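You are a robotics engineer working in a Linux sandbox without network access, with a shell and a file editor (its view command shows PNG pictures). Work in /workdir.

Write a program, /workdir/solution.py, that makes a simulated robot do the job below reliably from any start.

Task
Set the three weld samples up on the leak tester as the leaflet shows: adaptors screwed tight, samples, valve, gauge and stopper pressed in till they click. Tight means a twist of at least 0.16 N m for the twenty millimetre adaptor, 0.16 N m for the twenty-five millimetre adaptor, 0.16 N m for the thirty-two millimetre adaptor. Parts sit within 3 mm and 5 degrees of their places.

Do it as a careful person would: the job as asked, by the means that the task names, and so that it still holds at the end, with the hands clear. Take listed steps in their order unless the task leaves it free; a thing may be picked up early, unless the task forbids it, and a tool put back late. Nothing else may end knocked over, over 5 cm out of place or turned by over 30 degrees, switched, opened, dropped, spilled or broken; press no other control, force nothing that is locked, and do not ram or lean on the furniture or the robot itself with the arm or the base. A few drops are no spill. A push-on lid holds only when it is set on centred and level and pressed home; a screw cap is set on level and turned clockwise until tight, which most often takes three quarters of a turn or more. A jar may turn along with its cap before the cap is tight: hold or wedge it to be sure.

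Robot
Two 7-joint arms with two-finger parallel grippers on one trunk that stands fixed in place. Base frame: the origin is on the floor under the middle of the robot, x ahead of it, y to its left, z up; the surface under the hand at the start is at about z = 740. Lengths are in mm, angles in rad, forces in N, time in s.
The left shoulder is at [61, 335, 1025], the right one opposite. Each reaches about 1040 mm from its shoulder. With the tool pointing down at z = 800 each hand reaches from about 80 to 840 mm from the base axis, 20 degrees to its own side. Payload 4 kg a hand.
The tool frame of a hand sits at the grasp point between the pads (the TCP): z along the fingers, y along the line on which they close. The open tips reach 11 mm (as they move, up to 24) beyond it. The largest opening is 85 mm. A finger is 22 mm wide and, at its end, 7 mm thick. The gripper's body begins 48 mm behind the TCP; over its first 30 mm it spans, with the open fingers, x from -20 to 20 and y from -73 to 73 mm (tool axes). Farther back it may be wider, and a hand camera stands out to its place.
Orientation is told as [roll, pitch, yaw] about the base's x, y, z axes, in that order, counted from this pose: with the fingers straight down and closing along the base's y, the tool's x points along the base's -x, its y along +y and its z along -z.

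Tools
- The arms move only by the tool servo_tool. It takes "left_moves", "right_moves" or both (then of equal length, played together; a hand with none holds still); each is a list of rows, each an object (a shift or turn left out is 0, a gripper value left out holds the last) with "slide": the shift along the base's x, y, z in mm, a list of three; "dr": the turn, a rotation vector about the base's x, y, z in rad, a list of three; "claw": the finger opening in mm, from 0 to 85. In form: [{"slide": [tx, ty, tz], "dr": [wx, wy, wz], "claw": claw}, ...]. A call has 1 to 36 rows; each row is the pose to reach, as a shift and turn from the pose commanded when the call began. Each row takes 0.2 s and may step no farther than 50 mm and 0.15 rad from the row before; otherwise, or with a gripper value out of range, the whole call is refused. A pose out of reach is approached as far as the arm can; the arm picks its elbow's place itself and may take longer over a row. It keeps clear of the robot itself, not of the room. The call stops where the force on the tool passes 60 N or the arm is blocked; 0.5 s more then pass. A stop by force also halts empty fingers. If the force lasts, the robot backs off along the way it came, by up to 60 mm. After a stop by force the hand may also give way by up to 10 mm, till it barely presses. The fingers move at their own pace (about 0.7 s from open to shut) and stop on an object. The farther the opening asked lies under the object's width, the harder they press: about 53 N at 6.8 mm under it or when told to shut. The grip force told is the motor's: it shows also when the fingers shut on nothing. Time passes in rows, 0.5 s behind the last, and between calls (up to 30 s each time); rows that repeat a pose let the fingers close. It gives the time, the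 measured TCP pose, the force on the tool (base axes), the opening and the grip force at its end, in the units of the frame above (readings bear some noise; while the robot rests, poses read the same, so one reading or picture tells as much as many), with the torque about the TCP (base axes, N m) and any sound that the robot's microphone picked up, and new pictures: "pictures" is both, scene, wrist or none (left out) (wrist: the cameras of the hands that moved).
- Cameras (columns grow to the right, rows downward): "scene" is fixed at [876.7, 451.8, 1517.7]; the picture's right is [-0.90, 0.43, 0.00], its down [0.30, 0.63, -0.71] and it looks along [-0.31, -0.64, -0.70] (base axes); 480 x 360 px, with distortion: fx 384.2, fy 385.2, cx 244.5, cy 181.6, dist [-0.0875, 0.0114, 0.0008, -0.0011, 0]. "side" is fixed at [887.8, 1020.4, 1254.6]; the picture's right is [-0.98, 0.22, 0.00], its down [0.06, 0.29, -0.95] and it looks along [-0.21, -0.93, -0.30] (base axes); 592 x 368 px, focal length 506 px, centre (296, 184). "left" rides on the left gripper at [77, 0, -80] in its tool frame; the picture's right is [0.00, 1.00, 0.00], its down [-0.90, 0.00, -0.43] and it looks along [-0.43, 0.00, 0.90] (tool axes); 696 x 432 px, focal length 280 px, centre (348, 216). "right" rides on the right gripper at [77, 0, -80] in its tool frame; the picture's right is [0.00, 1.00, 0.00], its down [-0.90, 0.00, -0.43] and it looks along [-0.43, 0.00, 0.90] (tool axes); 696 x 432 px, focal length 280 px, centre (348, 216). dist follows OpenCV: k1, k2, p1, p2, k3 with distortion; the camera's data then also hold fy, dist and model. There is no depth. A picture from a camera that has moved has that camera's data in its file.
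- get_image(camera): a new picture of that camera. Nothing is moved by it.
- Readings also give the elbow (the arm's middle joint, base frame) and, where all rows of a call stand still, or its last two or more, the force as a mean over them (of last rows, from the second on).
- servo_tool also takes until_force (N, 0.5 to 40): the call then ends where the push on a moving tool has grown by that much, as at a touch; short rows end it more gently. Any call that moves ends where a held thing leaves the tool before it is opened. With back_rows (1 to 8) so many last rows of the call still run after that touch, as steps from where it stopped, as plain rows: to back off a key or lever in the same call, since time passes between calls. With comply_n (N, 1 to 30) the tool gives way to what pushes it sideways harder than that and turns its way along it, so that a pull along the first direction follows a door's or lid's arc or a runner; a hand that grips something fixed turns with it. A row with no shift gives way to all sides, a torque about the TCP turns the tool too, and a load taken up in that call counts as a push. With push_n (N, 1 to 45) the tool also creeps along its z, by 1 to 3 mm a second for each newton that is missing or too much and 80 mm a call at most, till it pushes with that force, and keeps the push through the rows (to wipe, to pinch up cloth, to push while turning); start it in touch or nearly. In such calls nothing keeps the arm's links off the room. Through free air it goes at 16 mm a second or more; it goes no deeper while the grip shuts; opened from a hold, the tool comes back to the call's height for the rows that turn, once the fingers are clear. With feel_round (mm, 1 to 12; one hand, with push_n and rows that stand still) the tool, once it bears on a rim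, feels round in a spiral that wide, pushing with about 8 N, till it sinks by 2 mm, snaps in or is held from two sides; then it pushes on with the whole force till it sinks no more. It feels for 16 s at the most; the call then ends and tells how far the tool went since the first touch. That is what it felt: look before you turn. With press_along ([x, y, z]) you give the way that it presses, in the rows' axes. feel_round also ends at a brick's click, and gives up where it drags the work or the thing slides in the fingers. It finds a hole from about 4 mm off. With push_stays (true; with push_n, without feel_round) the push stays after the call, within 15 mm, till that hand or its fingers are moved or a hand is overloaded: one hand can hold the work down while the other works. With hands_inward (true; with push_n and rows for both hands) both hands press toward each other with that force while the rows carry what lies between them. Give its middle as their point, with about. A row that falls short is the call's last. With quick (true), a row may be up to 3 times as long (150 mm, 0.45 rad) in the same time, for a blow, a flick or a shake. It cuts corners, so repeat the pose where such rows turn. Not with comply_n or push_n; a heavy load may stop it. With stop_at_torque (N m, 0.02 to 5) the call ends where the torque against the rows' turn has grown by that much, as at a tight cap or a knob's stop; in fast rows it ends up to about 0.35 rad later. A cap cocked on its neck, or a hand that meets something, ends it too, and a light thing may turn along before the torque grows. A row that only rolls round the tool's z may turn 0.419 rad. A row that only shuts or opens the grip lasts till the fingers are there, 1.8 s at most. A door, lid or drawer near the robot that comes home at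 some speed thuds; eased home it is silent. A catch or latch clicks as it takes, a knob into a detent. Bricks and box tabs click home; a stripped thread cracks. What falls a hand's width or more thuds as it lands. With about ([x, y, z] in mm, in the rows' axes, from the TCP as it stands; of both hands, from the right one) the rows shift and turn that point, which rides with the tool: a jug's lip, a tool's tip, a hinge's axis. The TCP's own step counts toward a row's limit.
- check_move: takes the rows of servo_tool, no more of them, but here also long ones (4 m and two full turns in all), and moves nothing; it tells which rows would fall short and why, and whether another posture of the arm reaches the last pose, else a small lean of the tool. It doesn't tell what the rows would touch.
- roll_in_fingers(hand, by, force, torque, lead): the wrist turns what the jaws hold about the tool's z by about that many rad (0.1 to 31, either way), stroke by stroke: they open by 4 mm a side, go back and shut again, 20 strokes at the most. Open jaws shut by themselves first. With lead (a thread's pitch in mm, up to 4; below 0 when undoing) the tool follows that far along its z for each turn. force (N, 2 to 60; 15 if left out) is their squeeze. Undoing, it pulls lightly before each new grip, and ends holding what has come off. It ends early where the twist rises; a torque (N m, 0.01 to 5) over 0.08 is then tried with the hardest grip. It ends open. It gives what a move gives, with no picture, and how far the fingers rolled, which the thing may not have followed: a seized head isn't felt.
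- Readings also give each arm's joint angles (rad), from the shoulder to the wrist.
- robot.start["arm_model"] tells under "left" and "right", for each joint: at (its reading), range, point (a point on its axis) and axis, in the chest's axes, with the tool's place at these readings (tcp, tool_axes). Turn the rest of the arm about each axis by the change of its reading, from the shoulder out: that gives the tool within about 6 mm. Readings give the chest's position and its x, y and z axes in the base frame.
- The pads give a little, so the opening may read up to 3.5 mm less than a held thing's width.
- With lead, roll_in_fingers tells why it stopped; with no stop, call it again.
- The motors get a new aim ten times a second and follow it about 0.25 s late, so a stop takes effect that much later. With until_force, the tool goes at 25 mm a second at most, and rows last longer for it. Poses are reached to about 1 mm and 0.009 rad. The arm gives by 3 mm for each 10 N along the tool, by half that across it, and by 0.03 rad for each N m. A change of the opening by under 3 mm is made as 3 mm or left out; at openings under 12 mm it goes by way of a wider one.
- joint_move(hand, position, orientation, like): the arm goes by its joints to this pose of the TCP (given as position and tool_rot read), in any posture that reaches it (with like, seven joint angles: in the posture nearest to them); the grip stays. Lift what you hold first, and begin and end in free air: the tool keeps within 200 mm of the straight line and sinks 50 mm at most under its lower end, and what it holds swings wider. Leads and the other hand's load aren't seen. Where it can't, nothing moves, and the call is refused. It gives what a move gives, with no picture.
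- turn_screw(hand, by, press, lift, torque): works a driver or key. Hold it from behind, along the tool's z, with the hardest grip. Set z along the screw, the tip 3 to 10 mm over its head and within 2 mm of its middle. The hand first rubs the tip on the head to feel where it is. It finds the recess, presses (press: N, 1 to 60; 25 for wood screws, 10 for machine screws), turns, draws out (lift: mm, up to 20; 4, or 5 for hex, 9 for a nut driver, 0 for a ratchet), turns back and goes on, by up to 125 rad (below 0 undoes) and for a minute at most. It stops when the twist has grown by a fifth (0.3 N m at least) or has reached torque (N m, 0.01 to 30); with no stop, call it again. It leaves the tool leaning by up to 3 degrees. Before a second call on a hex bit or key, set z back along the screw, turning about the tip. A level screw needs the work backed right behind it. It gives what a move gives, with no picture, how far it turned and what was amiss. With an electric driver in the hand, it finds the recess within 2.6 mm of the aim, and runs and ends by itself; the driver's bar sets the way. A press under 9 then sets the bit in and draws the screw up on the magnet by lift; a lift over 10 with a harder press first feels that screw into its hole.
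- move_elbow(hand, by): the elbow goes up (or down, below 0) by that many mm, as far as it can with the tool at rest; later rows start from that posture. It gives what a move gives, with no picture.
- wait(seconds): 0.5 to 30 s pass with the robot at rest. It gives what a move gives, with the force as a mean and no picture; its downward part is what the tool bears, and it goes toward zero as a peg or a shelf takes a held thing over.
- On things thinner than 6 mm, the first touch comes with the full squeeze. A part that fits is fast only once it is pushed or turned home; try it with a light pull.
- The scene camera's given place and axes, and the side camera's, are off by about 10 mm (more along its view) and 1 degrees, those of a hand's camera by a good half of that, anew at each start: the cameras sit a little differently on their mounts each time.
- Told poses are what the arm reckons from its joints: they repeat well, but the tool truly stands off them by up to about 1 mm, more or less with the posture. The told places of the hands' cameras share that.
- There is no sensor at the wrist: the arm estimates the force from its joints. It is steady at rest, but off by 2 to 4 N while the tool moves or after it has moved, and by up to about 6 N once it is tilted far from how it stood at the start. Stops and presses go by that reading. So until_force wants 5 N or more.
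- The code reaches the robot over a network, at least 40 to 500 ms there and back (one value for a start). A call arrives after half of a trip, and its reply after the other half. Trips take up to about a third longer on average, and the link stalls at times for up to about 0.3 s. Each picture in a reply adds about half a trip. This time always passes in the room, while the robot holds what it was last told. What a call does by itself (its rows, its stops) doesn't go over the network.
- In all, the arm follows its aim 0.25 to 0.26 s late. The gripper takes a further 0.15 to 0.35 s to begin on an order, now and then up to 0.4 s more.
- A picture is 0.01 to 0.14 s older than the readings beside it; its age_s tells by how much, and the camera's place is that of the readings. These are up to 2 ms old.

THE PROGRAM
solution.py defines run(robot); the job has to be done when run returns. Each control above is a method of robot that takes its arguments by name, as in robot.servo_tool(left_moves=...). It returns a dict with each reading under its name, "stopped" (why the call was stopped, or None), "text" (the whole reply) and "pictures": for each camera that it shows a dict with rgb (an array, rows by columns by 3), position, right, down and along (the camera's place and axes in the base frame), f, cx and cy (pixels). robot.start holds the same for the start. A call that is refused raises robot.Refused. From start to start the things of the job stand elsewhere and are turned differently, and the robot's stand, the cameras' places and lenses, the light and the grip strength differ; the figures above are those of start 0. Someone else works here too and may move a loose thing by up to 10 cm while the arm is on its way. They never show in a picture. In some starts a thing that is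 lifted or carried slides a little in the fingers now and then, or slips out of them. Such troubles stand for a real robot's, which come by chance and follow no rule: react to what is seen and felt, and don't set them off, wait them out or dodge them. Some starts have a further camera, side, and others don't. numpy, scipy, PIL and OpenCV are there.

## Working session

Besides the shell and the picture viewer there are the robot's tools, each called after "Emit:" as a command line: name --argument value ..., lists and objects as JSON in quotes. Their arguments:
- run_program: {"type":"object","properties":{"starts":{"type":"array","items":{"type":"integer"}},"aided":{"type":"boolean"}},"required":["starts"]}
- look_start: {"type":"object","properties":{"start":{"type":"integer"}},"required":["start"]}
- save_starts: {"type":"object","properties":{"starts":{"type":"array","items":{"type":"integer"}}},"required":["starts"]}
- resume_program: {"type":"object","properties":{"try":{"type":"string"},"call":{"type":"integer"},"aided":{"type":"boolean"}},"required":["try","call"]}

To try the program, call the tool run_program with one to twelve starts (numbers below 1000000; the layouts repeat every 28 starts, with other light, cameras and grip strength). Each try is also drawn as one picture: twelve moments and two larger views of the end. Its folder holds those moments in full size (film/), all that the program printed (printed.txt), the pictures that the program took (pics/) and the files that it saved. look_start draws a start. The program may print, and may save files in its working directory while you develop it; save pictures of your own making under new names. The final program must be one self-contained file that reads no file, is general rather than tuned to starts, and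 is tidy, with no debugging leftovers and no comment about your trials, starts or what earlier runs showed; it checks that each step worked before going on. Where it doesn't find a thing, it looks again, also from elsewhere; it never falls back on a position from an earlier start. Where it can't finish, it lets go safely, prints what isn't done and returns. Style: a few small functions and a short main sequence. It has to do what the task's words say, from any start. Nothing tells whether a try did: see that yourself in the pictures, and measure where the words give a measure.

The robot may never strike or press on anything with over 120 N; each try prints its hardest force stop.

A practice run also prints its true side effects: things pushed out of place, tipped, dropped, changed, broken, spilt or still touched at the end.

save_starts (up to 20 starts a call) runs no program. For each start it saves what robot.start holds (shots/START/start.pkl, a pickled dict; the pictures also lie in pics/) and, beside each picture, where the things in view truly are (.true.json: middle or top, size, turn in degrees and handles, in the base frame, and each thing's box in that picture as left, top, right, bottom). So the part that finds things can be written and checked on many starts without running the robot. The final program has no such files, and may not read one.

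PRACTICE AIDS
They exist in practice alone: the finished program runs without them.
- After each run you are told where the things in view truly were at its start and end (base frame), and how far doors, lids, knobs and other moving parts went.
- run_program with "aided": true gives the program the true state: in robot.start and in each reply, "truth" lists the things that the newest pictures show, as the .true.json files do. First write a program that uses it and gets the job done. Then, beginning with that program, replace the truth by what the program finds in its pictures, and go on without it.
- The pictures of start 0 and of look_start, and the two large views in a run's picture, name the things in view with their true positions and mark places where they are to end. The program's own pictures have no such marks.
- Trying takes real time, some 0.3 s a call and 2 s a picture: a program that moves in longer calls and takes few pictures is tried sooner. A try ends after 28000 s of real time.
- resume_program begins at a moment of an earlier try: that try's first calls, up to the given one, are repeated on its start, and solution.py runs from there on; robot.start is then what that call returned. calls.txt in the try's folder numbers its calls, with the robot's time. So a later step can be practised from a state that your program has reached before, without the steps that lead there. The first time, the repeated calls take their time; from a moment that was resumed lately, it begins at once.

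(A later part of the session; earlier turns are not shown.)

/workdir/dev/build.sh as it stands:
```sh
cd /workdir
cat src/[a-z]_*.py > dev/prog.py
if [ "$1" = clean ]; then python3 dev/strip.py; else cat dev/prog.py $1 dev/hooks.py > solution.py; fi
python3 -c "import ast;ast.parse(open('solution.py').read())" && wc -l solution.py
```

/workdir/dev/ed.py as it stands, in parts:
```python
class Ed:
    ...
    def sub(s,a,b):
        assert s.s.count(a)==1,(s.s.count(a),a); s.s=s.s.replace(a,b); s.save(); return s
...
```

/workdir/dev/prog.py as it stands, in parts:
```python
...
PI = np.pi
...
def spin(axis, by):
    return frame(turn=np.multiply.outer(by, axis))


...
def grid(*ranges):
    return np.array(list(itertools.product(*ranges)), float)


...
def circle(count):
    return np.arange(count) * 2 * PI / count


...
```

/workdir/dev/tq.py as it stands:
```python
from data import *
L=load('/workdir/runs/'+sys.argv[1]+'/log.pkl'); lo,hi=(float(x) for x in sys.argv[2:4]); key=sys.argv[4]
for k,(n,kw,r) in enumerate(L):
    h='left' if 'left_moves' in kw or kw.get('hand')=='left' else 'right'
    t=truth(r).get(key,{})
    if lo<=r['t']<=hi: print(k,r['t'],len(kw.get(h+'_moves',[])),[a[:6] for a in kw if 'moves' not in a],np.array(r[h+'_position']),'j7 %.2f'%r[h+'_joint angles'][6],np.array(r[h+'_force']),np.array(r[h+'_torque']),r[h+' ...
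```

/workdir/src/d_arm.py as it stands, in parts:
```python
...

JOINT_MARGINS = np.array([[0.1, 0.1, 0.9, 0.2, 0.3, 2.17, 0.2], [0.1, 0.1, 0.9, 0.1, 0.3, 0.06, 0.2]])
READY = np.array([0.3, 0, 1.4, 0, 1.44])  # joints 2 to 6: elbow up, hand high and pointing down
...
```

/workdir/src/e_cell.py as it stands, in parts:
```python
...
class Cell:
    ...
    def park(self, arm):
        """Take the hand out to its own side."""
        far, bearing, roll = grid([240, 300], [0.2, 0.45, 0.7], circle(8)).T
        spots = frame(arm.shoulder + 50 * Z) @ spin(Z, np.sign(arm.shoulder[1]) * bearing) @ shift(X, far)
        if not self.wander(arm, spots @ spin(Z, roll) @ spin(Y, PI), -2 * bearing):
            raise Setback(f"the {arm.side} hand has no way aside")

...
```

```bash
cd /workdir/dev; python3 - <<'E'
from ed import Ed
Ed('d_arm.py').sub("JOINT_MARGINS = np.array([[0.1, 0.1, 0.9,","JOINT_MARGINS = np.array([[0.1, 2.0, 0.9,")
Ed('e_cell.py').sub("grid([240, 300], [0.2, 0.45, 0.7], circle(8)).T","grid([280, 330, 380], [0.2, 0.45, 0.7], circle(8)).T").sub("spin(Y, PI), -2 * bearing):","spin(Y, PI), -2 * bearing - far / 100):")
E
sh build.sh; time sh all.sh t18.py > bed_out.txt; grep -c . bed_out.txt; grep "STUCK\|NOPARK\|Error" bed_out.txt; head -3 bed_out.txt
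```

```text
1488 solution.py
28
 0 a25R0:0.2(0,0) a20R0:0.3(0,0) DRAG-a32R:5.6(60,60)[-51 -21] | CLR-a32L0:3.1(50,50) a32L0:0.6(16,16) | CLR-gauR0:2.3(9,9) ; | s25L0:1.0(11,75) | Pr0 s32R0:0.7(35,50) Pr0 s20R0:3.1(18,75) Pr9 gauR0:1.8(36,60) Pr0 | valL1:2.0(29,60) | Pr9 stoR1:1.1(16,16) Pr0 7s
 1 a25R0:0.1(0,0) a32R0:0.1(0,0) a20R0:0.7(16,16) DRAG-gauR:2.2(0,0)[50  0] CLR-gauR2:2.7(6,6) CLR-valR0:3.3(15,15) ; | s25L0:1.0(26,60) Pl17 | s32R0:1.2(10,75) Pr0 s20R0:1.1(25,60) Pr9 gauR0:1.8(21,75) Pr0 valR1:2.3(14,75) Pr17 stoR1:0.8(0,0) Pr0 7s
 2 a25R0:0.3(8,8) a32R0:0.7(16,16) a20R0:0.3(0,0) DRAG-valR:2.0(9,9)[11 34] CLR-valR0:2.6(1,1) ; | s25L0:1.4(11,75) Pl9 s32L0:1.2(18,75) Pl17 s20L0:1.5(5,90) Pl0 gauL0:4.1(6,90) gauL1:0.3(8,8) Pl9 valL1:1.7(29,60) Pl0 | stoR1:1.3(16,16) Pr0 8s
real	1m31.648s
user	2m51.677s
sys	0m4.810s
```

Emit:
run_program --starts '[1,2,4,5,11,17,19,24]' --aided true

```text
start 1: the program ran to its end; ended at 1885 s after 739 calls; force stops 0; side effects: none; picture: runs/020_start1/film.png
truly, at the start (base frame, mm): twenty millimetre adaptor middle [313.0, -239.0, 756.0], turned -178.0 degrees; twenty millimetre weld sample middle [656.0, 114.0, 754.0], turned 1.0 degrees; bleed valve middle [756.0, -115.0, 755.0], turned -162.0 degrees; twenty-five millimetre adaptor middle [492.0, 6.0, 756.0], turned -47.0 degrees; twenty-five millimetre weld sample middle [781.0, 235.0, 756.0], turned 35.0 degrees; pressure gauge middle [523.0, -252.0, 755.0], turned -162.0 degrees; thirty-two millimetre adaptor middle [452.0, -121.0, 756.0], turned -35.0 degrees; thirty-two millimetre weld sample middle [604.0, 11.0, 759.0], turned 68.0 degrees; blanking stopper middle [422.0, -55.0, 760.0], turned -49.0 degrees; leaflet middle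 [776.0, -270.0, 873.0], turned -136.0 degrees
truly, at the end (base frame, mm): twenty millimetre adaptor middle [696.0, -39.0, 790.0], turned 46.0 degrees; twenty millimetre weld sample middle [696.0, -39.0, 830.0], turned 135.0 degrees; bleed valve middle [478.0, -104.0, 755.0], turned -16.0 degrees; twenty-five millimetre adaptor middle [633.0, -103.0, 790.0], turned 171.0 degrees; twenty-five millimetre weld sample middle [633.0, -103.0, 836.0], turned 102.0 degrees; pressure gauge middle [507.0, 9.0, 755.0], turned 167.0 degrees; thirty-two millimetre adaptor middle [569.0, -166.0, 790.0], turned -74.0 degrees; thirty-two millimetre weld sample middle [569.0, -166.0, 833.0], turned -104.0 degrees; blanking stopper middle [422.0, -55.0, 760.0], turned -49.0 degrees; leaflet middle [776.0, -270.0, 873.0], turned -136.0 degrees
Setback at 626 s: the left hand fell short: None
Setback at 738 s: the right hand fell short: None
Setback at 842 s: the right hand fell short: None
Setback at 918 s: the right hand fell short: None
Setback at 1027 s: the right hand fell short: None
Setback at 1101 s: the right hand fell short: None
Setback at 1188 s: the right hand fell short: None
Setback at 1264 s: the right hand fell short: None
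Setback at 1360 s: the right hand fell short: None
Setback at 1437 s: the right hand fell short: None
Setback at 1532 s: the right hand fell short: None
Setback at 1609 s: the right hand fell short: None
Setback at 1709 s: the right hand fell short: None
Setback at 1786 s: the right hand fell short: None
Setback at 1878 s: the right hand fell short: stopped in row 1 (right hand): the held thing left the tool; the commanded pose is now the measured one
Not done: 20 mm sample, valve, gauge, stopper
real 1669 cpu 212 21:48:27

start 2: the program ran to its end; ended at 1692 s after 616 calls; force stops 0; side effects: none; picture: runs/020_start2/film.png
truly, at the start (base frame, mm): twenty millimetre adaptor middle [433.0, -136.0, 756.0], turned 112.0 degrees; twenty millimetre weld sample middle [554.0, 297.0, 754.0], turned 53.0 degrees; bleed valve middle [684.0, 3.0, 755.0], turned 167.0 degrees; twenty-five millimetre adaptor middle [456.0, 264.0, 756.0], turned -46.0 degrees; twenty-five millimetre weld sample middle [733.0, 270.0, 756.0], turned 47.0 degrees; pressure gauge middle [554.0, -108.0, 755.0], turned -30.0 degrees; thirty-two millimetre adaptor middle [685.0, 138.0, 756.0], turned -143.0 degrees; thirty-two millimetre weld sample middle [427.0, -32.0, 760.0], turned -74.0 degrees; blanking stopper middle [633.0, -171.0, 765.0], turned 64.0 degrees; leaflet middle [845.0, -24.0, 873.0], turned -89.0 degrees
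truly, at the end (base frame, mm): twenty millimetre adaptor middle [620.0, 65.0, 790.0], turned -131.0 degrees; twenty millimetre weld sample middle [620.0, 65.0, 830.0], turned 101.0 degrees; bleed valve middle [620.0, 65.0, 889.0], turned 46.0 degrees; twenty-five millimetre adaptor middle [620.0, -25.0, 790.0], turned 25.0 degrees; twenty-five millimetre weld sample middle [620.0, -25.0, 836.0], turned 108.0 degrees; pressure gauge middle [620.0, -25.0, 913.0], turned -90.0 degrees; thirty-two millimetre adaptor middle [620.0, -115.0, 790.0], turned -92.0 degrees; thirty-two millimetre weld sample middle [620.0, -115.0, 833.0], turned -171.0 degrees; blanking stopper middle [620.0, -115.0, 887.0], turned 130.0 degrees; leaflet middle [845.0, -24.0, 873.0], turned -89.0 degrees
Setback at 69 s: the 25 mm adaptor isn't where it was
Setback at 744 s: the left hand fell short: None
Setback at 837 s: the left hand fell short: None
Setback at 1001 s: the right hand fell short: None
Setback at 1098 s: the right hand fell short: stopped in row 1 (right hand): the held thing left the tool; the commanded pose is now the measured one
Setback at 1234 s: the left hand fell short: None
Setback at 1377 s: the right hand fell short: None
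Setback at 1480 s: the right hand fell short: None
Setback at 1562 s: the right hand fell short: None
Setback at 1654 s: the right hand fell short: None
real 1520 cpu 179 21:46:11

start 4: the program ran to its end; ended at 2207 s after 819 calls; force stops 0; side effects: none; picture: runs/020_start4/film.png
truly, at the start (base frame, mm): twenty millimetre adaptor middle [515.0, -76.0, 756.0], turned 105.0 degrees; twenty millimetre weld sample middle [580.0, 280.0, 753.0], turned 97.0 degrees; bleed valve middle [542.0, -220.0, 755.0], turned 95.0 degrees; twenty-five millimetre adaptor middle [696.0, -70.0, 756.0], turned 19.0 degrees; twenty-five millimetre weld sample middle [671.0, 59.0, 756.0], turned -97.0 degrees; pressure gauge middle [611.0, -207.0, 755.0], turned -122.0 degrees; thirty-two millimetre adaptor middle [476.0, 282.0, 756.0], turned 157.0 degrees; thirty-two millimetre weld sample middle [547.0, 47.0, 760.0], turned 56.0 degrees; blanking stopper middle [451.0, -244.0, 760.0], turned -158.0 degrees
truly, at the end (base frame, mm): twenty millimetre adaptor middle [620.0, 65.0, 790.0], turned -90.0 degrees; twenty millimetre weld sample middle [620.0, 65.0, 831.0], turned 112.0 degrees; bleed valve middle [448.0, 26.0, 755.0], turned -3.0 degrees; twenty-five millimetre adaptor middle [620.0, -25.0, 790.0], turned 106.0 degrees; twenty-five millimetre weld sample middle [620.0, -25.0, 836.0], turned -138.0 degrees; pressure gauge middle [511.0, -75.0, 755.0], turned -30.0 degrees; thirty-two millimetre adaptor middle [620.0, -115.0, 790.0], turned 27.0 degrees; thirty-two millimetre weld sample middle [620.0, -115.0, 833.0], turned 43.0 degrees; blanking stopper middle [451.0, -244.0, 760.0], turned -158.0 degrees
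Setback at 881 s: the left hand fell short: None
Setback at 958 s: the left hand fell short: stopped in row 7 (left hand): the held thing left the tool; the commanded pose is now the measured one
Setback at 1139 s: the left hand fell short: stopped in row 1 (left hand): the held thing left the tool; the commanded pose is now the measured one
Setback at 1242 s: the left hand fell short: None
Setback at 1320 s: the left hand fell short: None
Setback at 1408 s: the left hand fell short: None
Setback at 1490 s: the left hand fell short: None
Setback at 1600 s: the left hand fell short: None
Setback at 1675 s: the left hand fell short: None
Setback at 1780 s: the left hand fell short: None
Setback at 1854 s: the left hand fell short: None
Setback at 1947 s: the left hand fell short: None
Setback at 2027 s: the left hand fell short: None
Setback at 2125 s: the left hand fell short: None
Setback at 2202 s: the left hand fell short: None
Not done: 20 mm sample, valve, gauge, stopper
real 1908 cpu 270 21:52:40

start 5: the program ran to its end; ended at 2315 s after 750 calls; force stops 0; side effects: none; picture: runs/020_start5/film.png
truly, at the start (base frame, mm): twenty millimetre adaptor middle [603.0, 233.0, 756.0], turned -75.0 degrees; twenty millimetre weld sample middle [535.0, 152.0, 754.0], turned -17.0 degrees; bleed valve middle [344.0, -100.0, 755.0], turned 150.0 degrees; twenty-five millimetre adaptor middle [411.0, 27.0, 756.0], turned -109.0 degrees; twenty-five millimetre weld sample middle [477.0, 86.0, 756.0], turned -12.0 degrees; pressure gauge middle [551.0, 39.0, 755.0], turned 144.0 degrees; thirty-two millimetre adaptor middle [493.0, -70.0, 756.0], turned -139.0 degrees; thirty-two millimetre weld sample middle [948.0, 120.0, 759.0],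 turned 24.0 degrees; blanking stopper middle [510.0, -246.0, 760.0], turned 56.0 degrees; leaflet middle [752.0, -111.0, 873.0], turned -129.0 degrees
truly, at the end (base frame, mm): twenty millimetre adaptor middle [697.0, 102.0, 790.0], turned -156.0 degrees; twenty millimetre weld sample middle [534.0, 148.0, 754.0], turned -87.0 degrees; bleed valve middle [478.0, 9.0, 755.0], turned -71.0 degrees; twenty-five millimetre adaptor middle [633.0, 39.0, 790.0], turned -43.0 degrees; twenty-five millimetre weld sample middle [633.0, 39.0, 836.0], turned 94.0 degrees; pressure gauge middle [619.0, 239.0, 755.0], turned -165.0 degrees; thirty-two millimetre adaptor middle [569.0, -25.0, 790.0], turned 176.0 degrees; thirty-two millimetre weld sample middle [569.0, -25.0, 834.0], turned -62.0 degrees; blanking stopper middle [510.0, -246.0, 760.0], turned 56.0 degrees
Setback at 861 s: the left hand fell short: None
Setback at 991 s: the left hand fell short: None
Setback at 1102 s: the left hand fell short: stopped in row 1 (left hand): the held thing left the tool; the commanded pose is now the measured one
Setback at 1204 s: the left hand fell short: None
Setback at 1317 s: the left hand fell short: stopped in row 1 (left hand): the held thing left the tool; the commanded pose is now the measured one
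Setback at 1414 s: the left hand fell short: stopped in row 1 (left hand): the held thing left the tool; the commanded pose is now the measured one
Setback at 1514 s: the left hand fell short: None
Setback at 1622 s: the left hand fell short: None
Setback at 1723 s: the left hand fell short: stopped in row 1 (left hand): the held thing left the tool; the commanded pose is now the measured one
Setback at 1830 s: the left hand fell short: None
Setback at 1918 s: the left hand fell short: stopped in row 1 (left hand): the held thing left the tool; the commanded pose is now the measured one
Setback at 2022 s: the left hand fell short: stopped in row 1 (left hand): the held thing left the tool; the commanded pose is now the measured one
Setback at 2115 s: the left hand fell short: None
Setback at 2218 s: the left hand fell short: stopped in row 1 (left hand): the held thing left the tool; the commanded pose is now the measured one
Setback at 2309 s: the left hand fell short: None
Not done: 32 mm sample, 20 mm sample, valve, gauge, stopper
real 1998 cpu 279 21:53:55

start 11: the program ran to its end; ended at 2184 s after 812 calls; force stops 0; side effects: none; picture: runs/020_start11/film.png
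truly, at the start (base frame, mm): twenty millimetre adaptor middle [601.0, 135.0, 756.0], turned -32.0 degrees; twenty millimetre weld sample middle [738.0, 139.0, 758.0], turned 139.0 degrees; bleed valve middle [380.0, -142.0, 755.0], turned 45.0 degrees; twenty-five millimetre adaptor middle [940.0, 113.0, 756.0], turned 28.0 degrees; twenty-five millimetre weld sample middle [610.0, 266.0, 756.0], turned 11.0 degrees; pressure gauge middle [490.0, 38.0, 755.0], turned 126.0 degrees; thirty-two millimetre adaptor middle [504.0, 145.0, 756.0], turned 137.0 degrees; thirty-two millimetre weld sample middle [711.0, 47.0, 759.0], turned 49.0 degrees; blanking stopper middle [522.0, -251.0, 760.0], turned 29.0 degrees; leaflet middle [774.0, -105.0, 873.0], turned -133.0 degrees
truly, at the end (base frame, mm): twenty millimetre adaptor middle [697.0, 102.0, 795.0], turned 95.0 degrees; twenty millimetre weld sample middle [454.0, 121.0, 753.0], turned -18.0 degrees; bleed valve middle [380.0, -142.0, 755.0], turned 45.0 degrees; twenty-five millimetre adaptor middle [633.0, 39.0, 790.0], turned 106.0 degrees; twenty-five millimetre weld sample middle [633.0, 39.0, 837.0], turned -142.0 degrees; pressure gauge middle [490.0, 38.0, 755.0], turned 126.0 degrees; thirty-two millimetre adaptor middle [569.0, -25.0, 790.0], turned 37.0 degrees; thirty-two millimetre weld sample middle [563.0, 152.0, 759.0], turned -143.0 degrees; blanking stopper middle [522.0, -251.0, 760.0], turned 29.0 degrees
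Setback at 762 s: the left hand fell short: stopped in row 1 (left hand): the held thing left the tool; the commanded pose is now the measured one
Setback at 955 s: the left hand fell short: None
Setback at 1048 s: the left hand fell short: None
Setback at 1139 s: the left hand fell short: None
Setback at 1247 s: the left hand fell short: stopped in row 1 (left hand): the held thing left the tool; the commanded pose is now the measured one
Setback at 1337 s: the left hand fell short: stopped in row 1 (left hand): the held thing left the tool; the commanded pose is now the measured one
Setback at 1437 s: the left hand fell short: stopped in row 1 (left hand): the held thing left the tool; the commanded pose is now the measured one
Setback at 1522 s: the left hand fell short: stopped in row 1 (left hand): the held thing left the tool; the commanded pose is now the measured one
Setback at 1627 s: the left hand fell short: None
Setback at 1718 s: the left hand fell short: stopped in row 1 (left hand): the held thing left the tool; the commanded pose is now the measured one
Setback at 1818 s: the left hand fell short: None
Setback at 1904 s: the left hand fell short: None
Setback at 2006 s: the left hand fell short: None
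Setback at 2090 s: the left hand fell short: None
Setback at 2180 s: the left hand fell short: None
Not done: 32 mm sample, 25 mm sample, 20 mm sample, valve, gauge, stopper
real 1922 cpu 321 21:52:41

start 17: the program ran to its end; ended at 1520 s after 541 calls; force stops 0; side effects: none; picture: runs/020_start17/film.png
truly, at the start (base frame, mm): twenty millimetre adaptor middle [300.0, 579.0, 756.0], turned -14.0 degrees; twenty millimetre weld sample middle [399.0, 694.0, 755.0], turned 110.0 degrees; bleed valve middle [266.0, 232.0, 755.0], turned 88.0 degrees; twenty-five millimetre adaptor middle [255.0, 852.0, 756.0], turned 63.0 degrees; twenty-five millimetre weld sample middle [543.0, 857.0, 756.0], turned 53.0 degrees; pressure gauge middle [357.0, 477.0, 755.0], turned 144.0 degrees; thirty-two millimetre adaptor middle [328.0, 377.0, 756.0], turned -82.0 degrees; thirty-two millimetre weld sample middle [472.0, 576.0, 759.0], turned -163.0 degrees; blanking stopper middle [418.0, 198.0, 760.0], turned -26.0 degrees; leaflet middle [635.0, 560.0, 873.0], turned -86.0 degrees
truly, at the end (base frame, mm): twenty millimetre adaptor middle [420.0, 615.0, 790.0], turned 14.0 degrees; twenty millimetre weld sample middle [420.0, 615.0, 830.0], turned 149.0 degrees; bleed valve middle [420.0, 615.0, 889.0], turned 160.0 degrees; twenty-five millimetre adaptor middle [420.0, 525.0, 790.0], turned 44.0 degrees; twenty-five millimetre weld sample middle [420.0, 525.0, 836.0], turned 109.0 degrees; pressure gauge middle [420.0, 525.0, 913.0], turned -90.0 degrees; thirty-two millimetre adaptor middle [420.0, 435.0, 790.0], turned 180.0 degrees; thirty-two millimetre weld sample middle [420.0, 435.0, 833.0], turned -72.0 degrees; blanking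 stopper middle [420.0, 435.0, 887.0], turned 103.0 degrees
Setback at 482 s: the left hand has no way aside
Setback at 732 s: the left hand fell short: None
Setback at 917 s: the 32 mm sample isn't where it was
Setback at 999 s: the left hand fell short: stopped in row 1 (left hand): the held thing left the tool; the commanded pose is now the measured one
Setback at 1130 s: the left hand fell short: None
Setback at 1251 s: the left hand fell short: None
Setback at 1358 s: the left hand fell short: None
Setback at 1475 s: the left hand fell short: stopped in row 1 (left hand): the held thing left the tool; the commanded pose is now the measured one
real 1389 cpu 158 21:43:46

start 19: the program ran to its end; ended at 1347 s after 474 calls; force stops 0; side effects: none; picture: runs/020_start19/film.png
truly, at the start (base frame, mm): twenty millimetre adaptor middle [456.0, 457.0, 756.0], turned -155.0 degrees; twenty millimetre weld sample middle [550.0, 566.0, 757.0], turned -129.0 degrees; bleed valve middle [666.0, 121.0, 755.0], turned 162.0 degrees; twenty-five millimetre adaptor middle [522.0, 456.0, 756.0], turned -97.0 degrees; twenty-five millimetre weld sample middle [725.0, 660.0, 756.0], turned -17.0 degrees; pressure gauge middle [533.0, 231.0, 755.0], turned -100.0 degrees; thirty-two millimetre adaptor middle [464.0, 354.0, 756.0], turned 91.0 degrees; thirty-two millimetre weld sample middle [474.0, 585.0, 759.0], turned 132.0 degrees; blanking stopper middle [588.0, 103.0, 760.0], turned -151.0 degrees; leaflet middle [774.0, 389.0, 873.0], turned -92.0 degrees
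truly, at the end (base frame, mm): twenty millimetre adaptor middle [570.0, 515.0, 790.0], turned -86.0 degrees; twenty millimetre weld sample middle [570.0, 515.0, 830.0], turned -49.0 degrees; bleed valve middle [571.0, 515.0, 890.0], turned 139.0 degrees; twenty-five millimetre adaptor middle [570.0, 425.0, 790.0], turned -138.0 degrees; twenty-five millimetre weld sample middle [570.0, 425.0, 836.0], turned 163.0 degrees; pressure gauge middle [570.0, 425.0, 913.0], turned -90.0 degrees; thirty-two millimetre adaptor middle [570.0, 335.0, 790.0], turned 12.0 degrees; thirty-two millimetre weld sample middle [570.0, 335.0, 833.0], turned 166.0 degrees; blanking stopper middle [570.0, 335.0, 887.0], turned -62.0 degrees; leaflet middle [774.0, 389.0, 873.0], turned -92.0 degrees
Setback at 714 s: the left hand fell short: None
Setback at 840 s: the left hand fell short: stopped in row 1 (left hand): the held thing left the tool; the commanded pose is now the measured one
Setback at 952 s: the left hand fell short: None
Setback at 1098 s: the left hand fell short: None
Setback at 1207 s: the left hand fell short: None
Setback at 1302 s: the left hand fell short: None
real 1272 cpu 120 21:42:04

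start 24: the program ran to its end; ended at 2087 s after 811 calls; force stops 0; side effects: none; picture: runs/020_start24/film.png
truly, at the start (base frame, mm): twenty millimetre adaptor middle [315.0, 328.0, 756.0], turned -60.0 degrees; twenty millimetre weld sample middle [411.0, 274.0, 754.0], turned -174.0 degrees; bleed valve middle [518.0, 442.0, 755.0], turned -99.0 degrees; twenty-five millimetre adaptor middle [620.0, 706.0, 756.0], turned 73.0 degrees; twenty-five millimetre weld sample middle [477.0, 708.0, 756.0], turned 103.0 degrees; pressure gauge middle [578.0, 97.0, 755.0], turned -147.0 degrees; thirty-two millimetre adaptor middle [359.0, 413.0, 756.0], turned -7.0 degrees; thirty-two millimetre weld sample middle [440.0, 567.0, 759.0], turned 99.0 degrees; blanking stopper middle [409.0, 58.0, 760.0], turned 172.0 degrees; leaflet middle [700.0, 401.0, 873.0], turned -90.0 degrees
truly, at the end (base frame, mm): twenty millimetre adaptor middle [470.0, 465.0, 790.0], turned 107.0 degrees; twenty millimetre weld sample middle [470.0, 465.0, 831.0], turned 52.0 degrees; bleed valve middle [531.0, 438.0, 755.0], turned -15.0 degrees; twenty-five millimetre adaptor middle [470.0, 375.0, 790.0], turned 40.0 degrees; twenty-five millimetre weld sample middle [470.0, 375.0, 836.0], turned -105.0 degrees; pressure gauge middle [339.0, 247.0, 755.0], turned 30.0 degrees; thirty-two millimetre adaptor middle [470.0, 285.0, 790.0], turned -35.0 degrees; thirty-two millimetre weld sample middle [470.0, 285.0, 833.0], turned -146.0 degrees; blanking stopper middle [401.0, 57.0, 760.0], turned 172.0 degrees; leaflet middle [700.0, 401.0, 873.0], turned -90.0 degrees
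Setback at 643 s: the left hand fell short: None
Setback at 812 s: the left hand fell short: None
Setback at 899 s: the left hand fell short: None
Setback at 988 s: the left hand fell short: None
Setback at 1080 s: the left hand fell short: None
Setback at 1199 s: the left hand fell short: None
Setback at 1275 s: the 20 mm sample isn't where it was
Setback at 1371 s: the left hand fell short: None
Setback at 1455 s: the left hand fell short: None
Setback at 1555 s: the left hand fell short: None
Setback at 1641 s: the left hand fell short: None
Setback at 1741 s: the left hand fell short: None
Setback at 1844 s: the left hand fell short: None
Setback at 1928 s: the left hand fell short: None
Setback at 2083 s: the left hand fell short: None
Not done: 20 mm sample, valve, gauge, stopper
real 1775 cpu 215 21:50:25
```

```bash
cd /workdir; grep -v "^  found\|^  seen\|^  turn\|^calibrated" runs/020_start19/dev.txt | sed -n '/fit_part 25 mm sample/,$p' | cut -c1-150 | head -90; cd dev; python3 tq.py 020_start19 700 722 s25 | cut -c1-200
```

```text
646 fit_part 25 mm sample left 34 1.7 [16. 90.]
  again 0.51 0.4
  descend 658.0 [ 0.2   0.44 -0.32] F [-0.8  0.3  0. ] T 0.09 gap 41.9 0.1  
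  in hand 0.2 0.44 [-1.53 -0.85  4.23] -3.5
  in hand 0.1 0.34 [-0.55  0.67 -1.71] -0.6
  in hand 0.36 0.48 [-0.36  0.8   0.99] 0.4
  descend 674.1 [-0.2   0.09 17.64] F [-2.5  0.7  0.5] T 0.14 gap 34.4 42.1 (left hand): the force on the too 
  descend 675.5 [-0.6   0.09 17.44] F [-2.2  0.9  0.4] T 0.04 gap 34.4 41.8 (left hand): the force on the too 
  feel 680.4 [-1.7   1.89  2.04] F [-1.8  0.1  1. ] T 0.07 gap 34.0 41.9 (left hand): it sank and bears ag 
  push 15 682.8 [555.6 439.1 874.1] F [-4.6  2.2 14.3] T 0.02 gap 34.0 41.3  
  push 2 685.1 [555.9 438.7 874.5] F [-1.7  0.1  2. ] T 0.03 gap 34.0 41.9  
  seated 685.1 [-1.8   1.69  1.94] F [-1.7  0.1  2. ] T 0.03 gap 34.0 41.9  
695 press_part 25 mm sample left 23.0 0.0 [0. 0.]
  again 0.5 0.0
  descend 711.1 [ 0.4  -0.38  1.1 ] F [-0.5 -0.8  1.3] T 0.32 gap 23.2 0.2 (left hand): the force on the too 
  push 30 713.5 [569.5 425.  907.9] F [-9.3 -2.3 30.5] T -0.21 gap 23.6 3.2  snap
  pressed 713.5 [ 0.5   0.22 -0.3 ] F [-9.3 -2.3 30.5] T -0.21 gap 23.6 3.2  snap
Setback at 714 s: the left hand fell short: None
772 fit_part 32 mm sample left 41 1.8 [18. 75.]
  again 0.37 2.8
  descend 794.6 [-0.49  0.25 -0.45] F [1.  0.  0.4] T 0.1 gap 49.1 0.1  
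  in hand 0.28 0.35 [-0.68 -0.13  3.69] -4.3
  in hand 0.1 0.35 [-1.14 -0.23 -0.93] -0.6
  in hand 0.32 0.32 [-0.1  -0.03 -0.04] 0.2
  descend 810.1 [ 0.1  -0.67  1.82] F [ 1.6 -2.6  4.5] T 0.3 gap 41.2 41.5  
  descend 811.0 [ 0.1  -0.57  1.82] F [ 1.5 -2.5  4.4] T 0.29 gap 41.2 41.5  
  push 15 813.4 [565.6 319.  865.8] F [ 1.4 -2.8 14.1] T 0.23 gap 41.2 41.9  
  push 2 815.7 [565.5 319.3 866.2] F [ 3.1 -1.8  1.6] T 0.18 gap 41.2 41.5  
  seated 815.7 [-0.1  -0.57  1.82] F [ 3.1 -1.8  1.6] T 0.18 gap 41.2 41.5  
828 press_part 32 mm sample left 30.0 0.0 [0. 0.]
  again 0.4 0.0
  descend 836.4 [0.2  0.08 1.1 ] F [-0.4 -0.7  1. ] T 0.04 gap 30.1 0.1 (left hand): the force on the too 
  push 30 839.2 [570.4 335.8 900.7] F [-5.6 -0.3 28.5] T 0.0 gap 28.8 3.6  snap
  pressed 839.2 [ 1.    0.68 -1.  ] F [-5.6 -0.3 28.5] T 0.0 gap 28.8 3.6  snap
Setback at 840 s: the left hand fell short: stopped in row 1 (left hand): the held thing left the tool; the commanded pose is now the measured one
888 fit_part 20 mm sample left 29 1.1 [25. 60.]
  again 0.5 1.0
  descend 907.6 [0.44 0.35 0.45] F [ 0.  -1.2  0.9] T 0.02 gap 36.7 0.2  
  in hand 0.3 0.42 [-0.52 -0.26  2.2 ] -0.0
  in hand 0.21 0.39 [-1.46  0.5  -0.29] 0.0
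  descend 921.9 [0.25 0.15 4.13] F [-0.9 -0.8  0.6] T 0.13 gap 28.8 33.4 (left hand): the force on the too 
  descend 922.8 [-0.05  0.25  3.93] F [-1.1  0.2  6.8] T 0.01 gap 28.8 33.7  
  push 15 925.1 [560.4 528.9 868. ] F [-2.   0.3 14.2] T -0.01 gap 28.8 33.4  
  push 2 927.5 [559.9 528.5 868.6] F [0.8 0.2 1.9] T 0.07 gap 28.8 34.1  
  seated 927.5 [-0.55  0.05  4.23] F [0.8 0.2 1.9] T 0.07 gap 28.8 34.1  
934 press_part 20 mm sample left 18.0 0.0 [0. 0.]
  again 0.21 0.0
  descend 948.8 [ 0.37 -0.77  1.  ] F [0.6 0.4 1.2] T 0.06 gap 18.0 0.1 (left hand): the force on the too 
  push 30 951.1 [569.6 514.5 895.9] F [-6.9 -1.8 31.2] T -0.21 gap 18.7 2.6  snap
  pressed 951.1 [ 0.97  0.13 -0.5 ] F [-6.9 -1.8 31.2] T -0.21 gap 18.7 2.6  snap
Setback at 952 s: the left hand fell short: None
1008 fit_part gauge left 50 4.2 [ 6. 90.]
  again 0.32 1.3
  descend 1024.9 [-0.11  0.36 -0.1 ] F [0.3 1.4 0.9] T 0.04 gap 58.3 0.1  
  in hand 0.32 0.28 [-0.33  0.17  0.7 ] -1.3
  in hand 0.14 0.21 [ 1.45 -0.9  -1.86] 1.1
  descend 1038.5 [ 0.24 -0.05  0.64] F [-1.5  0.7  0.8] T -0.14 gap 50.0 37.9  
1048 fit_part gauge left 20 0.3 [0. 0.]
  again 0.17 0.0
  descend 1060.3 [-0.91 -0.31 -0.91] F [ 1.  -0.2 -0.3] T 0.2 gap 28.1 0.1  
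  swivelled 3.9 1069.5 [ 0.39  0.99 -0.41] F [ 1.5 -0.1  1.1] T -0.08 gap 22.0 39.1  
  push 15 1072.0 [569.7 426.  939.7] F [-0.4 -0.4 15.8] T -0.08 gap 22.0 38.7  
  push 2 1074.4 [569.3 425.8 939.9] F [ 1.7 -0.4  3.4] T 0.01 gap 22.0 38.7  
  seated 1074.4 [ 0.19  0.99 -0.41] F [ 1.7 -0.4  3.4] T 0.01 gap 22.0 38.7  
1081 press_part gauge left 0 0.0 [0. 0.]
  again 0.19 1.1
  descend 1094.6 [-0.01  0.09  0.01] F [ 1.2 -1.4  2.7] T 0.09 gap 0.0 33.0  
  push 30 1097.0 [569.9 424.8 977.1] F [-4.  -0.4 29.8] T 0.09 gap 0.0 32.6  snap
  pressed 1097.0 [ 0.79 -0.01 -1.09] F [-4.  -0.4 29.8] T 0.09 gap 0.0 32.6  snap
Setback at 1098 s: the left hand fell short: None
1145 fit_part valve left 30 1.8 [29. 60.]
  again 0.28 2.3
  descend 1162.9 [0.16 0.53 0.27] F [1.9 0.  0.8] T 0.42 gap 38.0 0.0  
  in hand 0.28 0.32 [-0.79  0.66  0.11] -1.8
  in hand 0.27 0.36 [ 3.35 -0.11 -2.78] -3.1
  in hand 0.34 0.33 [ 0.6   0.24 -0.01] -1.2
  descend 1178.1 [-0.27  0.4   4.62] F [-0.4  1.8  0.3] T -0.06 gap 29.2 33.9 (left hand): the force on the too 
  descend 1179.4 [0.13 0.5  4.62] F [-0.7  1.6  1.2] T 0.0 gap 29.2 33.2 (left hand): the force on the too 
  push 15 1181.7 [557.3 520.9 925.5] F [-1.2  1.5 13.3] T -0.28 gap 29.2 33.9  
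  push 2 1184.1 [557.6 520.8 925.6] F [1.5 1.6 0.5] T -0.28 gap 29.2 33.7  
  seated 1184.1 [0.03 0.4  1.02] F [1.5 1.6 0.5] T -0.28 gap 29.2 33.7  
1194 press_part valve left 19.0 0.0 [0. 0.]
  again 0.19 0.0
  descend 1203.0 [0.32 0.37 3.97] F [1.2 1.  2. ] T 0.04 gap 18.4 0.2 (left hand): the force on the too 
  descend 1204.0 [0.52 0.27 3.67] F [-0.3  1.2  6.1] T 0.13 gap 18.7 0.5  
  push 30 1206.4 [568.1 515.7 942.9] F [-5.6 -1.1 29.5] T 0.1 gap 19.3 1.7  snap
  pressed 1206.4 [ 0.12  1.37 -0.43] F [-5.6 -1.1 29.5] T 0.1 gap 19.3 1.7  snap
Setback at 1207 s: the left hand fell short: None
1246 fit_part stopper left 30 0.8 [0. 0.]
  again 0.33 0.2
226 703.1 15 [] [545.2 422.6 996.9] j7 -1.18 [ 0.1 -1.3  1.1] [0.16 0.25 0.09] 22.9   [570. 425. 837.] 163.0 0
227 706.6 14 [] [569.4 424.9 963.1] j7 -2.58 [ 0.1 -1.1 -0.5] [0.22 0.18 0.02] 22.9   [570. 425. 837.] 163.0 0
228 707.6 1 ['pictur'] [569.4 424.9 963.3] j7 -2.58 [ 0.1 -1.  -0.6] [0.22 0.19 0.  ] 22.9   [570. 425. 837.] 163.0 0
229 708.7 1 [] [569.4 424.7 942.7] j7 -2.57 [ 0.1 -0.8  0.4] [0.19 0.16 0.08] 22.9   [570. 425. 837.] 163.0 0
230 711.1 1 ['until_'] [569.4 424.4 909.3] j7 -2.55 [-0.5 -0.8  1.3] [ 0.14 -0.08  0.32] 23.2 row 1   [570. 425. 837.] 163.0 0
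231 713.5 8 ['push_n', 'press_'] [569.5 425.  907.9] j7 -2.54 [-9.3 -2.3 30.5] [ 0.    0.24 -0.21] 23.6  snap [570. 425. 836.] 163.0 0
232 714.4 1 [] [568.6 424.7 915.7] j7 -2.55 [-0.4  0.   0.2] [ 0.03 -0.1  -0.02] 23.2   [570. 425. 836.] 163.0 0
233 715.8 1 ['until_'] [568.  424.5 933.5] j7 -2.57 [-1.3 -0.2 -0.2] [ 0.14 -0.22 -0.1 ] 22.9   [570. 425. 836.] 163.0 0
234 719.2 12 [] [ 490.7  404.  1076.3] j7 -2.28 [ 0.9 -1.5  0. ] [ 0.31  0.12 -0.25] 23.2   [570. 425. 836.] 163.0 0
```

```bash
cd /workdir; grep -v "^  found" runs/020_start11/dev.txt | sed -n '1,/fit_part 25 mm sample/p' | cut -c1-150 | head -130
```

```text
calibrated left 6 0.55
49 fit_part 32 mm adaptor left 46 0.1 [0. 0.]
  again 0.41 0.6
  descend 68.0 [-0.76  0.07 -0.53] F [1.4 0.2 0.5] T 0.24 gap 54.2 0.1  
  in hand 0.31 0.34 [-0.91  0.8  -0.09] -0.9
  in hand 0.35 0.38 [0.63 0.55 0.31] -1.1
  descend 83.0 [-0.42  0.35  4.97] F [ 0.5 -0.1 -4.8] T 0.03 gap 45.6 49.0 (left hand): the force on the too 
  descend 84.1 [-0.42  0.35  4.97] F [-2.8  1.7 -2.4] T 0.06 gap 45.6 49.1 (left hand): the force on the too 
  turn 4.97 5.0 98.3 [1.18 1.05 4.47] F [-3.5  1.3  0.8] T -0.09 gap 45.6 47.6  
  turn 4.98 9.9 118.0 [0.68 0.45 2.37] F [-2.4  1.1  1.1] T 0.03 gap 46.0 49.0  
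  turn 4.97 14.9 136.2 [0.48 0.65 1.37] F [-2.6  1.5  2.4] T 0.12 gap 46.0 43.6  
  turn 4.20 19.1 154.5 [-0.42 -0.45 -0.63] F [ 0.5 -1.   0.6] T -0.37 gap 46.0 46.7  (left hand): the torque grew by  
   twist 0.13 0.72 -0.04 
162 fit_part 20 mm adaptor left 34 0.2 [0. 0.]
  again 0.37 0.4
  descend 171.2 [-0.28 -0.29 -0.53] F [-0.2  1.   1. ] T 0.03 gap 41.7 0.0  
  in hand 0.33 0.35 [-0.27  0.56  0.02] -1.5
  in hand 0.38 0.39 [0.8  0.68 0.46] -0.6
  descend 186.8 [-0.23  0.31  5.37] F [-0.4  0.2  0.5] T -0.07 gap 33.5 39.6 (left hand): the force on the too 
  descend 187.9 [-0.23  0.31  5.37] F [0.  0.2 0.5] T -0.05 gap 33.5 39.2 (left hand): the force on the too 
  turn 2.82 2.8 198.1 [-1.33 -0.09  4.47] F [-0.4 -1.2 -1. ] T 0.13 gap 33.1 39.3  (left hand): the torque grew by  
   twist -0.67 0.78 0.08 
205 clear_part 25 mm adaptor left 39 3.0 [60. 60.]
  again 0.54 0.8
  descend 215.3 [0.72 0.54 0.33] F [1.3 0.5 1. ] T 0.01 gap 46.8 0.1  
  in hand 0.44 0.46 [ 0.64  0.46 -0.29] 0.0
  in hand 0.41 0.45 [-2.3  -0.35  0.38] 1.9
  descend 224.9 [-0.03 -0.99  4.93] F [ 1.1  0.9 -1.1] T 0.01 gap 37.4 36.5 (left hand): the force on the too 
  descend 226.0 [-0.03 -0.79  4.93] F [ 1.1  1.1 -0.6] T 0.02 gap 37.4 36.7 (left hand): the force on the too 
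235 fit_part 25 mm adaptor left 39 0.1 [0. 0.]
  again 0.36 2.0
  descend 243.6 [-1.44  0.03  0.15] F [0.5 1.4 0.8] T 0.04 gap 47.2 0.0  
  in hand 0.31 0.36 [ 0.95 -0.01  1.04] -1.5
  in hand 0.39 0.4 [0.04 0.97 0.64] -0.1
  descend 254.4 [-0.22 -0.42  6.25] F [-0.2 -0.5  0.5] T 0.0 gap 38.6 44.0 (left hand): the force on the too 
  descend 255.4 [-0.22 -0.42  6.25] F [-0.1 -0.4  0.2] T -0.03 gap 38.6 43.6 (left hand): the force on the too 
  turn 4.97 5.0 267.5 [0.08 0.18 4.85] F [-2.6  0.5  0.8] T -0.01 gap 38.6 44.5  
  turn 4.97 9.9 287.6 [0.18 0.38 3.65] F [-3.9 -0.2  2.7] T 0.11 gap 38.6 48.7  
  turn 4.97 14.9 307.2 [0.18 0.48 1.25] F [-3.1  0.5  0.7] T -0.06 gap 38.6 44.1  
  turn 4.15 19.1 325.9 [-0.32  0.28  0.25] F [-0.2 -0.2  1.7] T -0.24 gap 38.6 45.9  (left hand): the torque grew by  
   twist 0.01 0.76 -0.14 
calibrated left 6 0.6
  seen 25 mm adaptor 0.37 [-0.07 -0.1  -0.85]
  seen 32 mm adaptor 0.38 [-0.39 -0.46 -0.26]
  seen 20 mm adaptor 0.35 [0.38 0.37 3.71]
367 drag_part 32 mm sample left 0.0 2.1 [17. 17.]
  again 0.51 0.5
  descend 389.1 [-0.26 -0.76  0.55] F [ 0.4 -0.5  1.7] T 0.17 gap 0.0 39.8  
  dragged [ 37.37 -11.71   0.  ] 393.7 [-0.67  0.41 -5.45] F [-1.8  0.6  4.2] T -0.02 gap 0.0 36.4  
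calibrated left 6 0.62
  seen 25 mm adaptor 0.43 [-0.07  0.05  0.68]
  seen 32 mm adaptor 0.44 [-0.36  0.21  0.78]
  seen 20 mm adaptor 0.4 [ 0.09 -0.1   4.6 ]
448 drag_part 32 mm sample left 0.0 1.4 [17. 17.]
  again 0.46 1.8
  descend 474.4 [0.12 0.18 1.04] F [ 1.1 -1.5  0.3] T 0.0 gap 0.0 39.5  
  dragged [-14.87  13.22   0.  ] 477.6 [-1.18 -2.7  -3.26] F [ 0.8 -1.2  5.7] T 0.0 gap 0.0 39.9  
calibrated left 6 0.56
  seen 25 mm adaptor 0.47 [ 0.27  0.06 -0.14]
  seen 32 mm adaptor 0.41 [ 0.12  0.1  -0.04]
  seen 20 mm adaptor 0.38 [0.33 0.06 2.81]
514 drag_part 32 mm sample left 0.0 1.8 [17. 17.]
  again 0.53 0.6
  descend 537.8 [0.29 0.29 0.56] F [ 1.2 -0.8  0.5] T 0.06 gap 0.0 39.8  
  dragged [ 20.39 -30.66   0.  ] 542.2 [  0.76  -0.36 -12.04] F [ 0.9 -0.8 -0.9] T -0.04 gap 0.0 40.0  
calibrated left 6 0.6
  seen 25 mm adaptor 0.42 [-0.1  -0.23  0.12]
  seen 32 mm adaptor 0.44 [-0.23 -0.15  0.17]
  seen 20 mm adaptor 0.39 [ 0.04 -0.3   4.06]
604 drag_part 32 mm sample left 0.0 1.9 [17. 17.]
  again 0.56 4.0
  descend 630.7 [-1.14 -0.07  0.27] F [ 0.4 -0.4 -0.9] T 0.09 gap 0.0 40.1  
  dragged [ 16.93 -31.96   0.  ] 635.1 [ 3.68 -3.7  -5.53] F [ 2.7 -0.1  3.8] T -0.01 gap 0.0 40.2  
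calibrated left 6 0.59
  seen 25 mm adaptor 0.39 [ 0.34  0.28 -0.69]
  seen 32 mm adaptor 0.37 [ 0.17  0.09 -1.19]
  seen 20 mm adaptor 0.37 [0.13 0.11 3.54]
670 clear_part 32 mm sample left 41 2.6 [18. 18.]
  again 0.5 1.1
  descend 694.9 [ 0.19 -0.24 -0.7 ] F [0.2 0.5 1.2] T 0.11 gap 49.1 0.0  
  in hand 0.35 0.42 [-0.95 -0.65  2.56] 2.9
  in hand 0.46 0.48 [ 0.11 -0.6  -0.82] -1.2
  descend 706.2 [-0.01  0.12  3.  ] F [-1.1  0.7  4.5] T -0.01 gap 41.3 49.4  
  descend 707.0 [0.09 0.02 3.  ] F [-1.   0.6  4.6] T 0.01 gap 41.3 48.7  
714 fit_part 25 mm sample left 34 0.9 [46. 40.]
```

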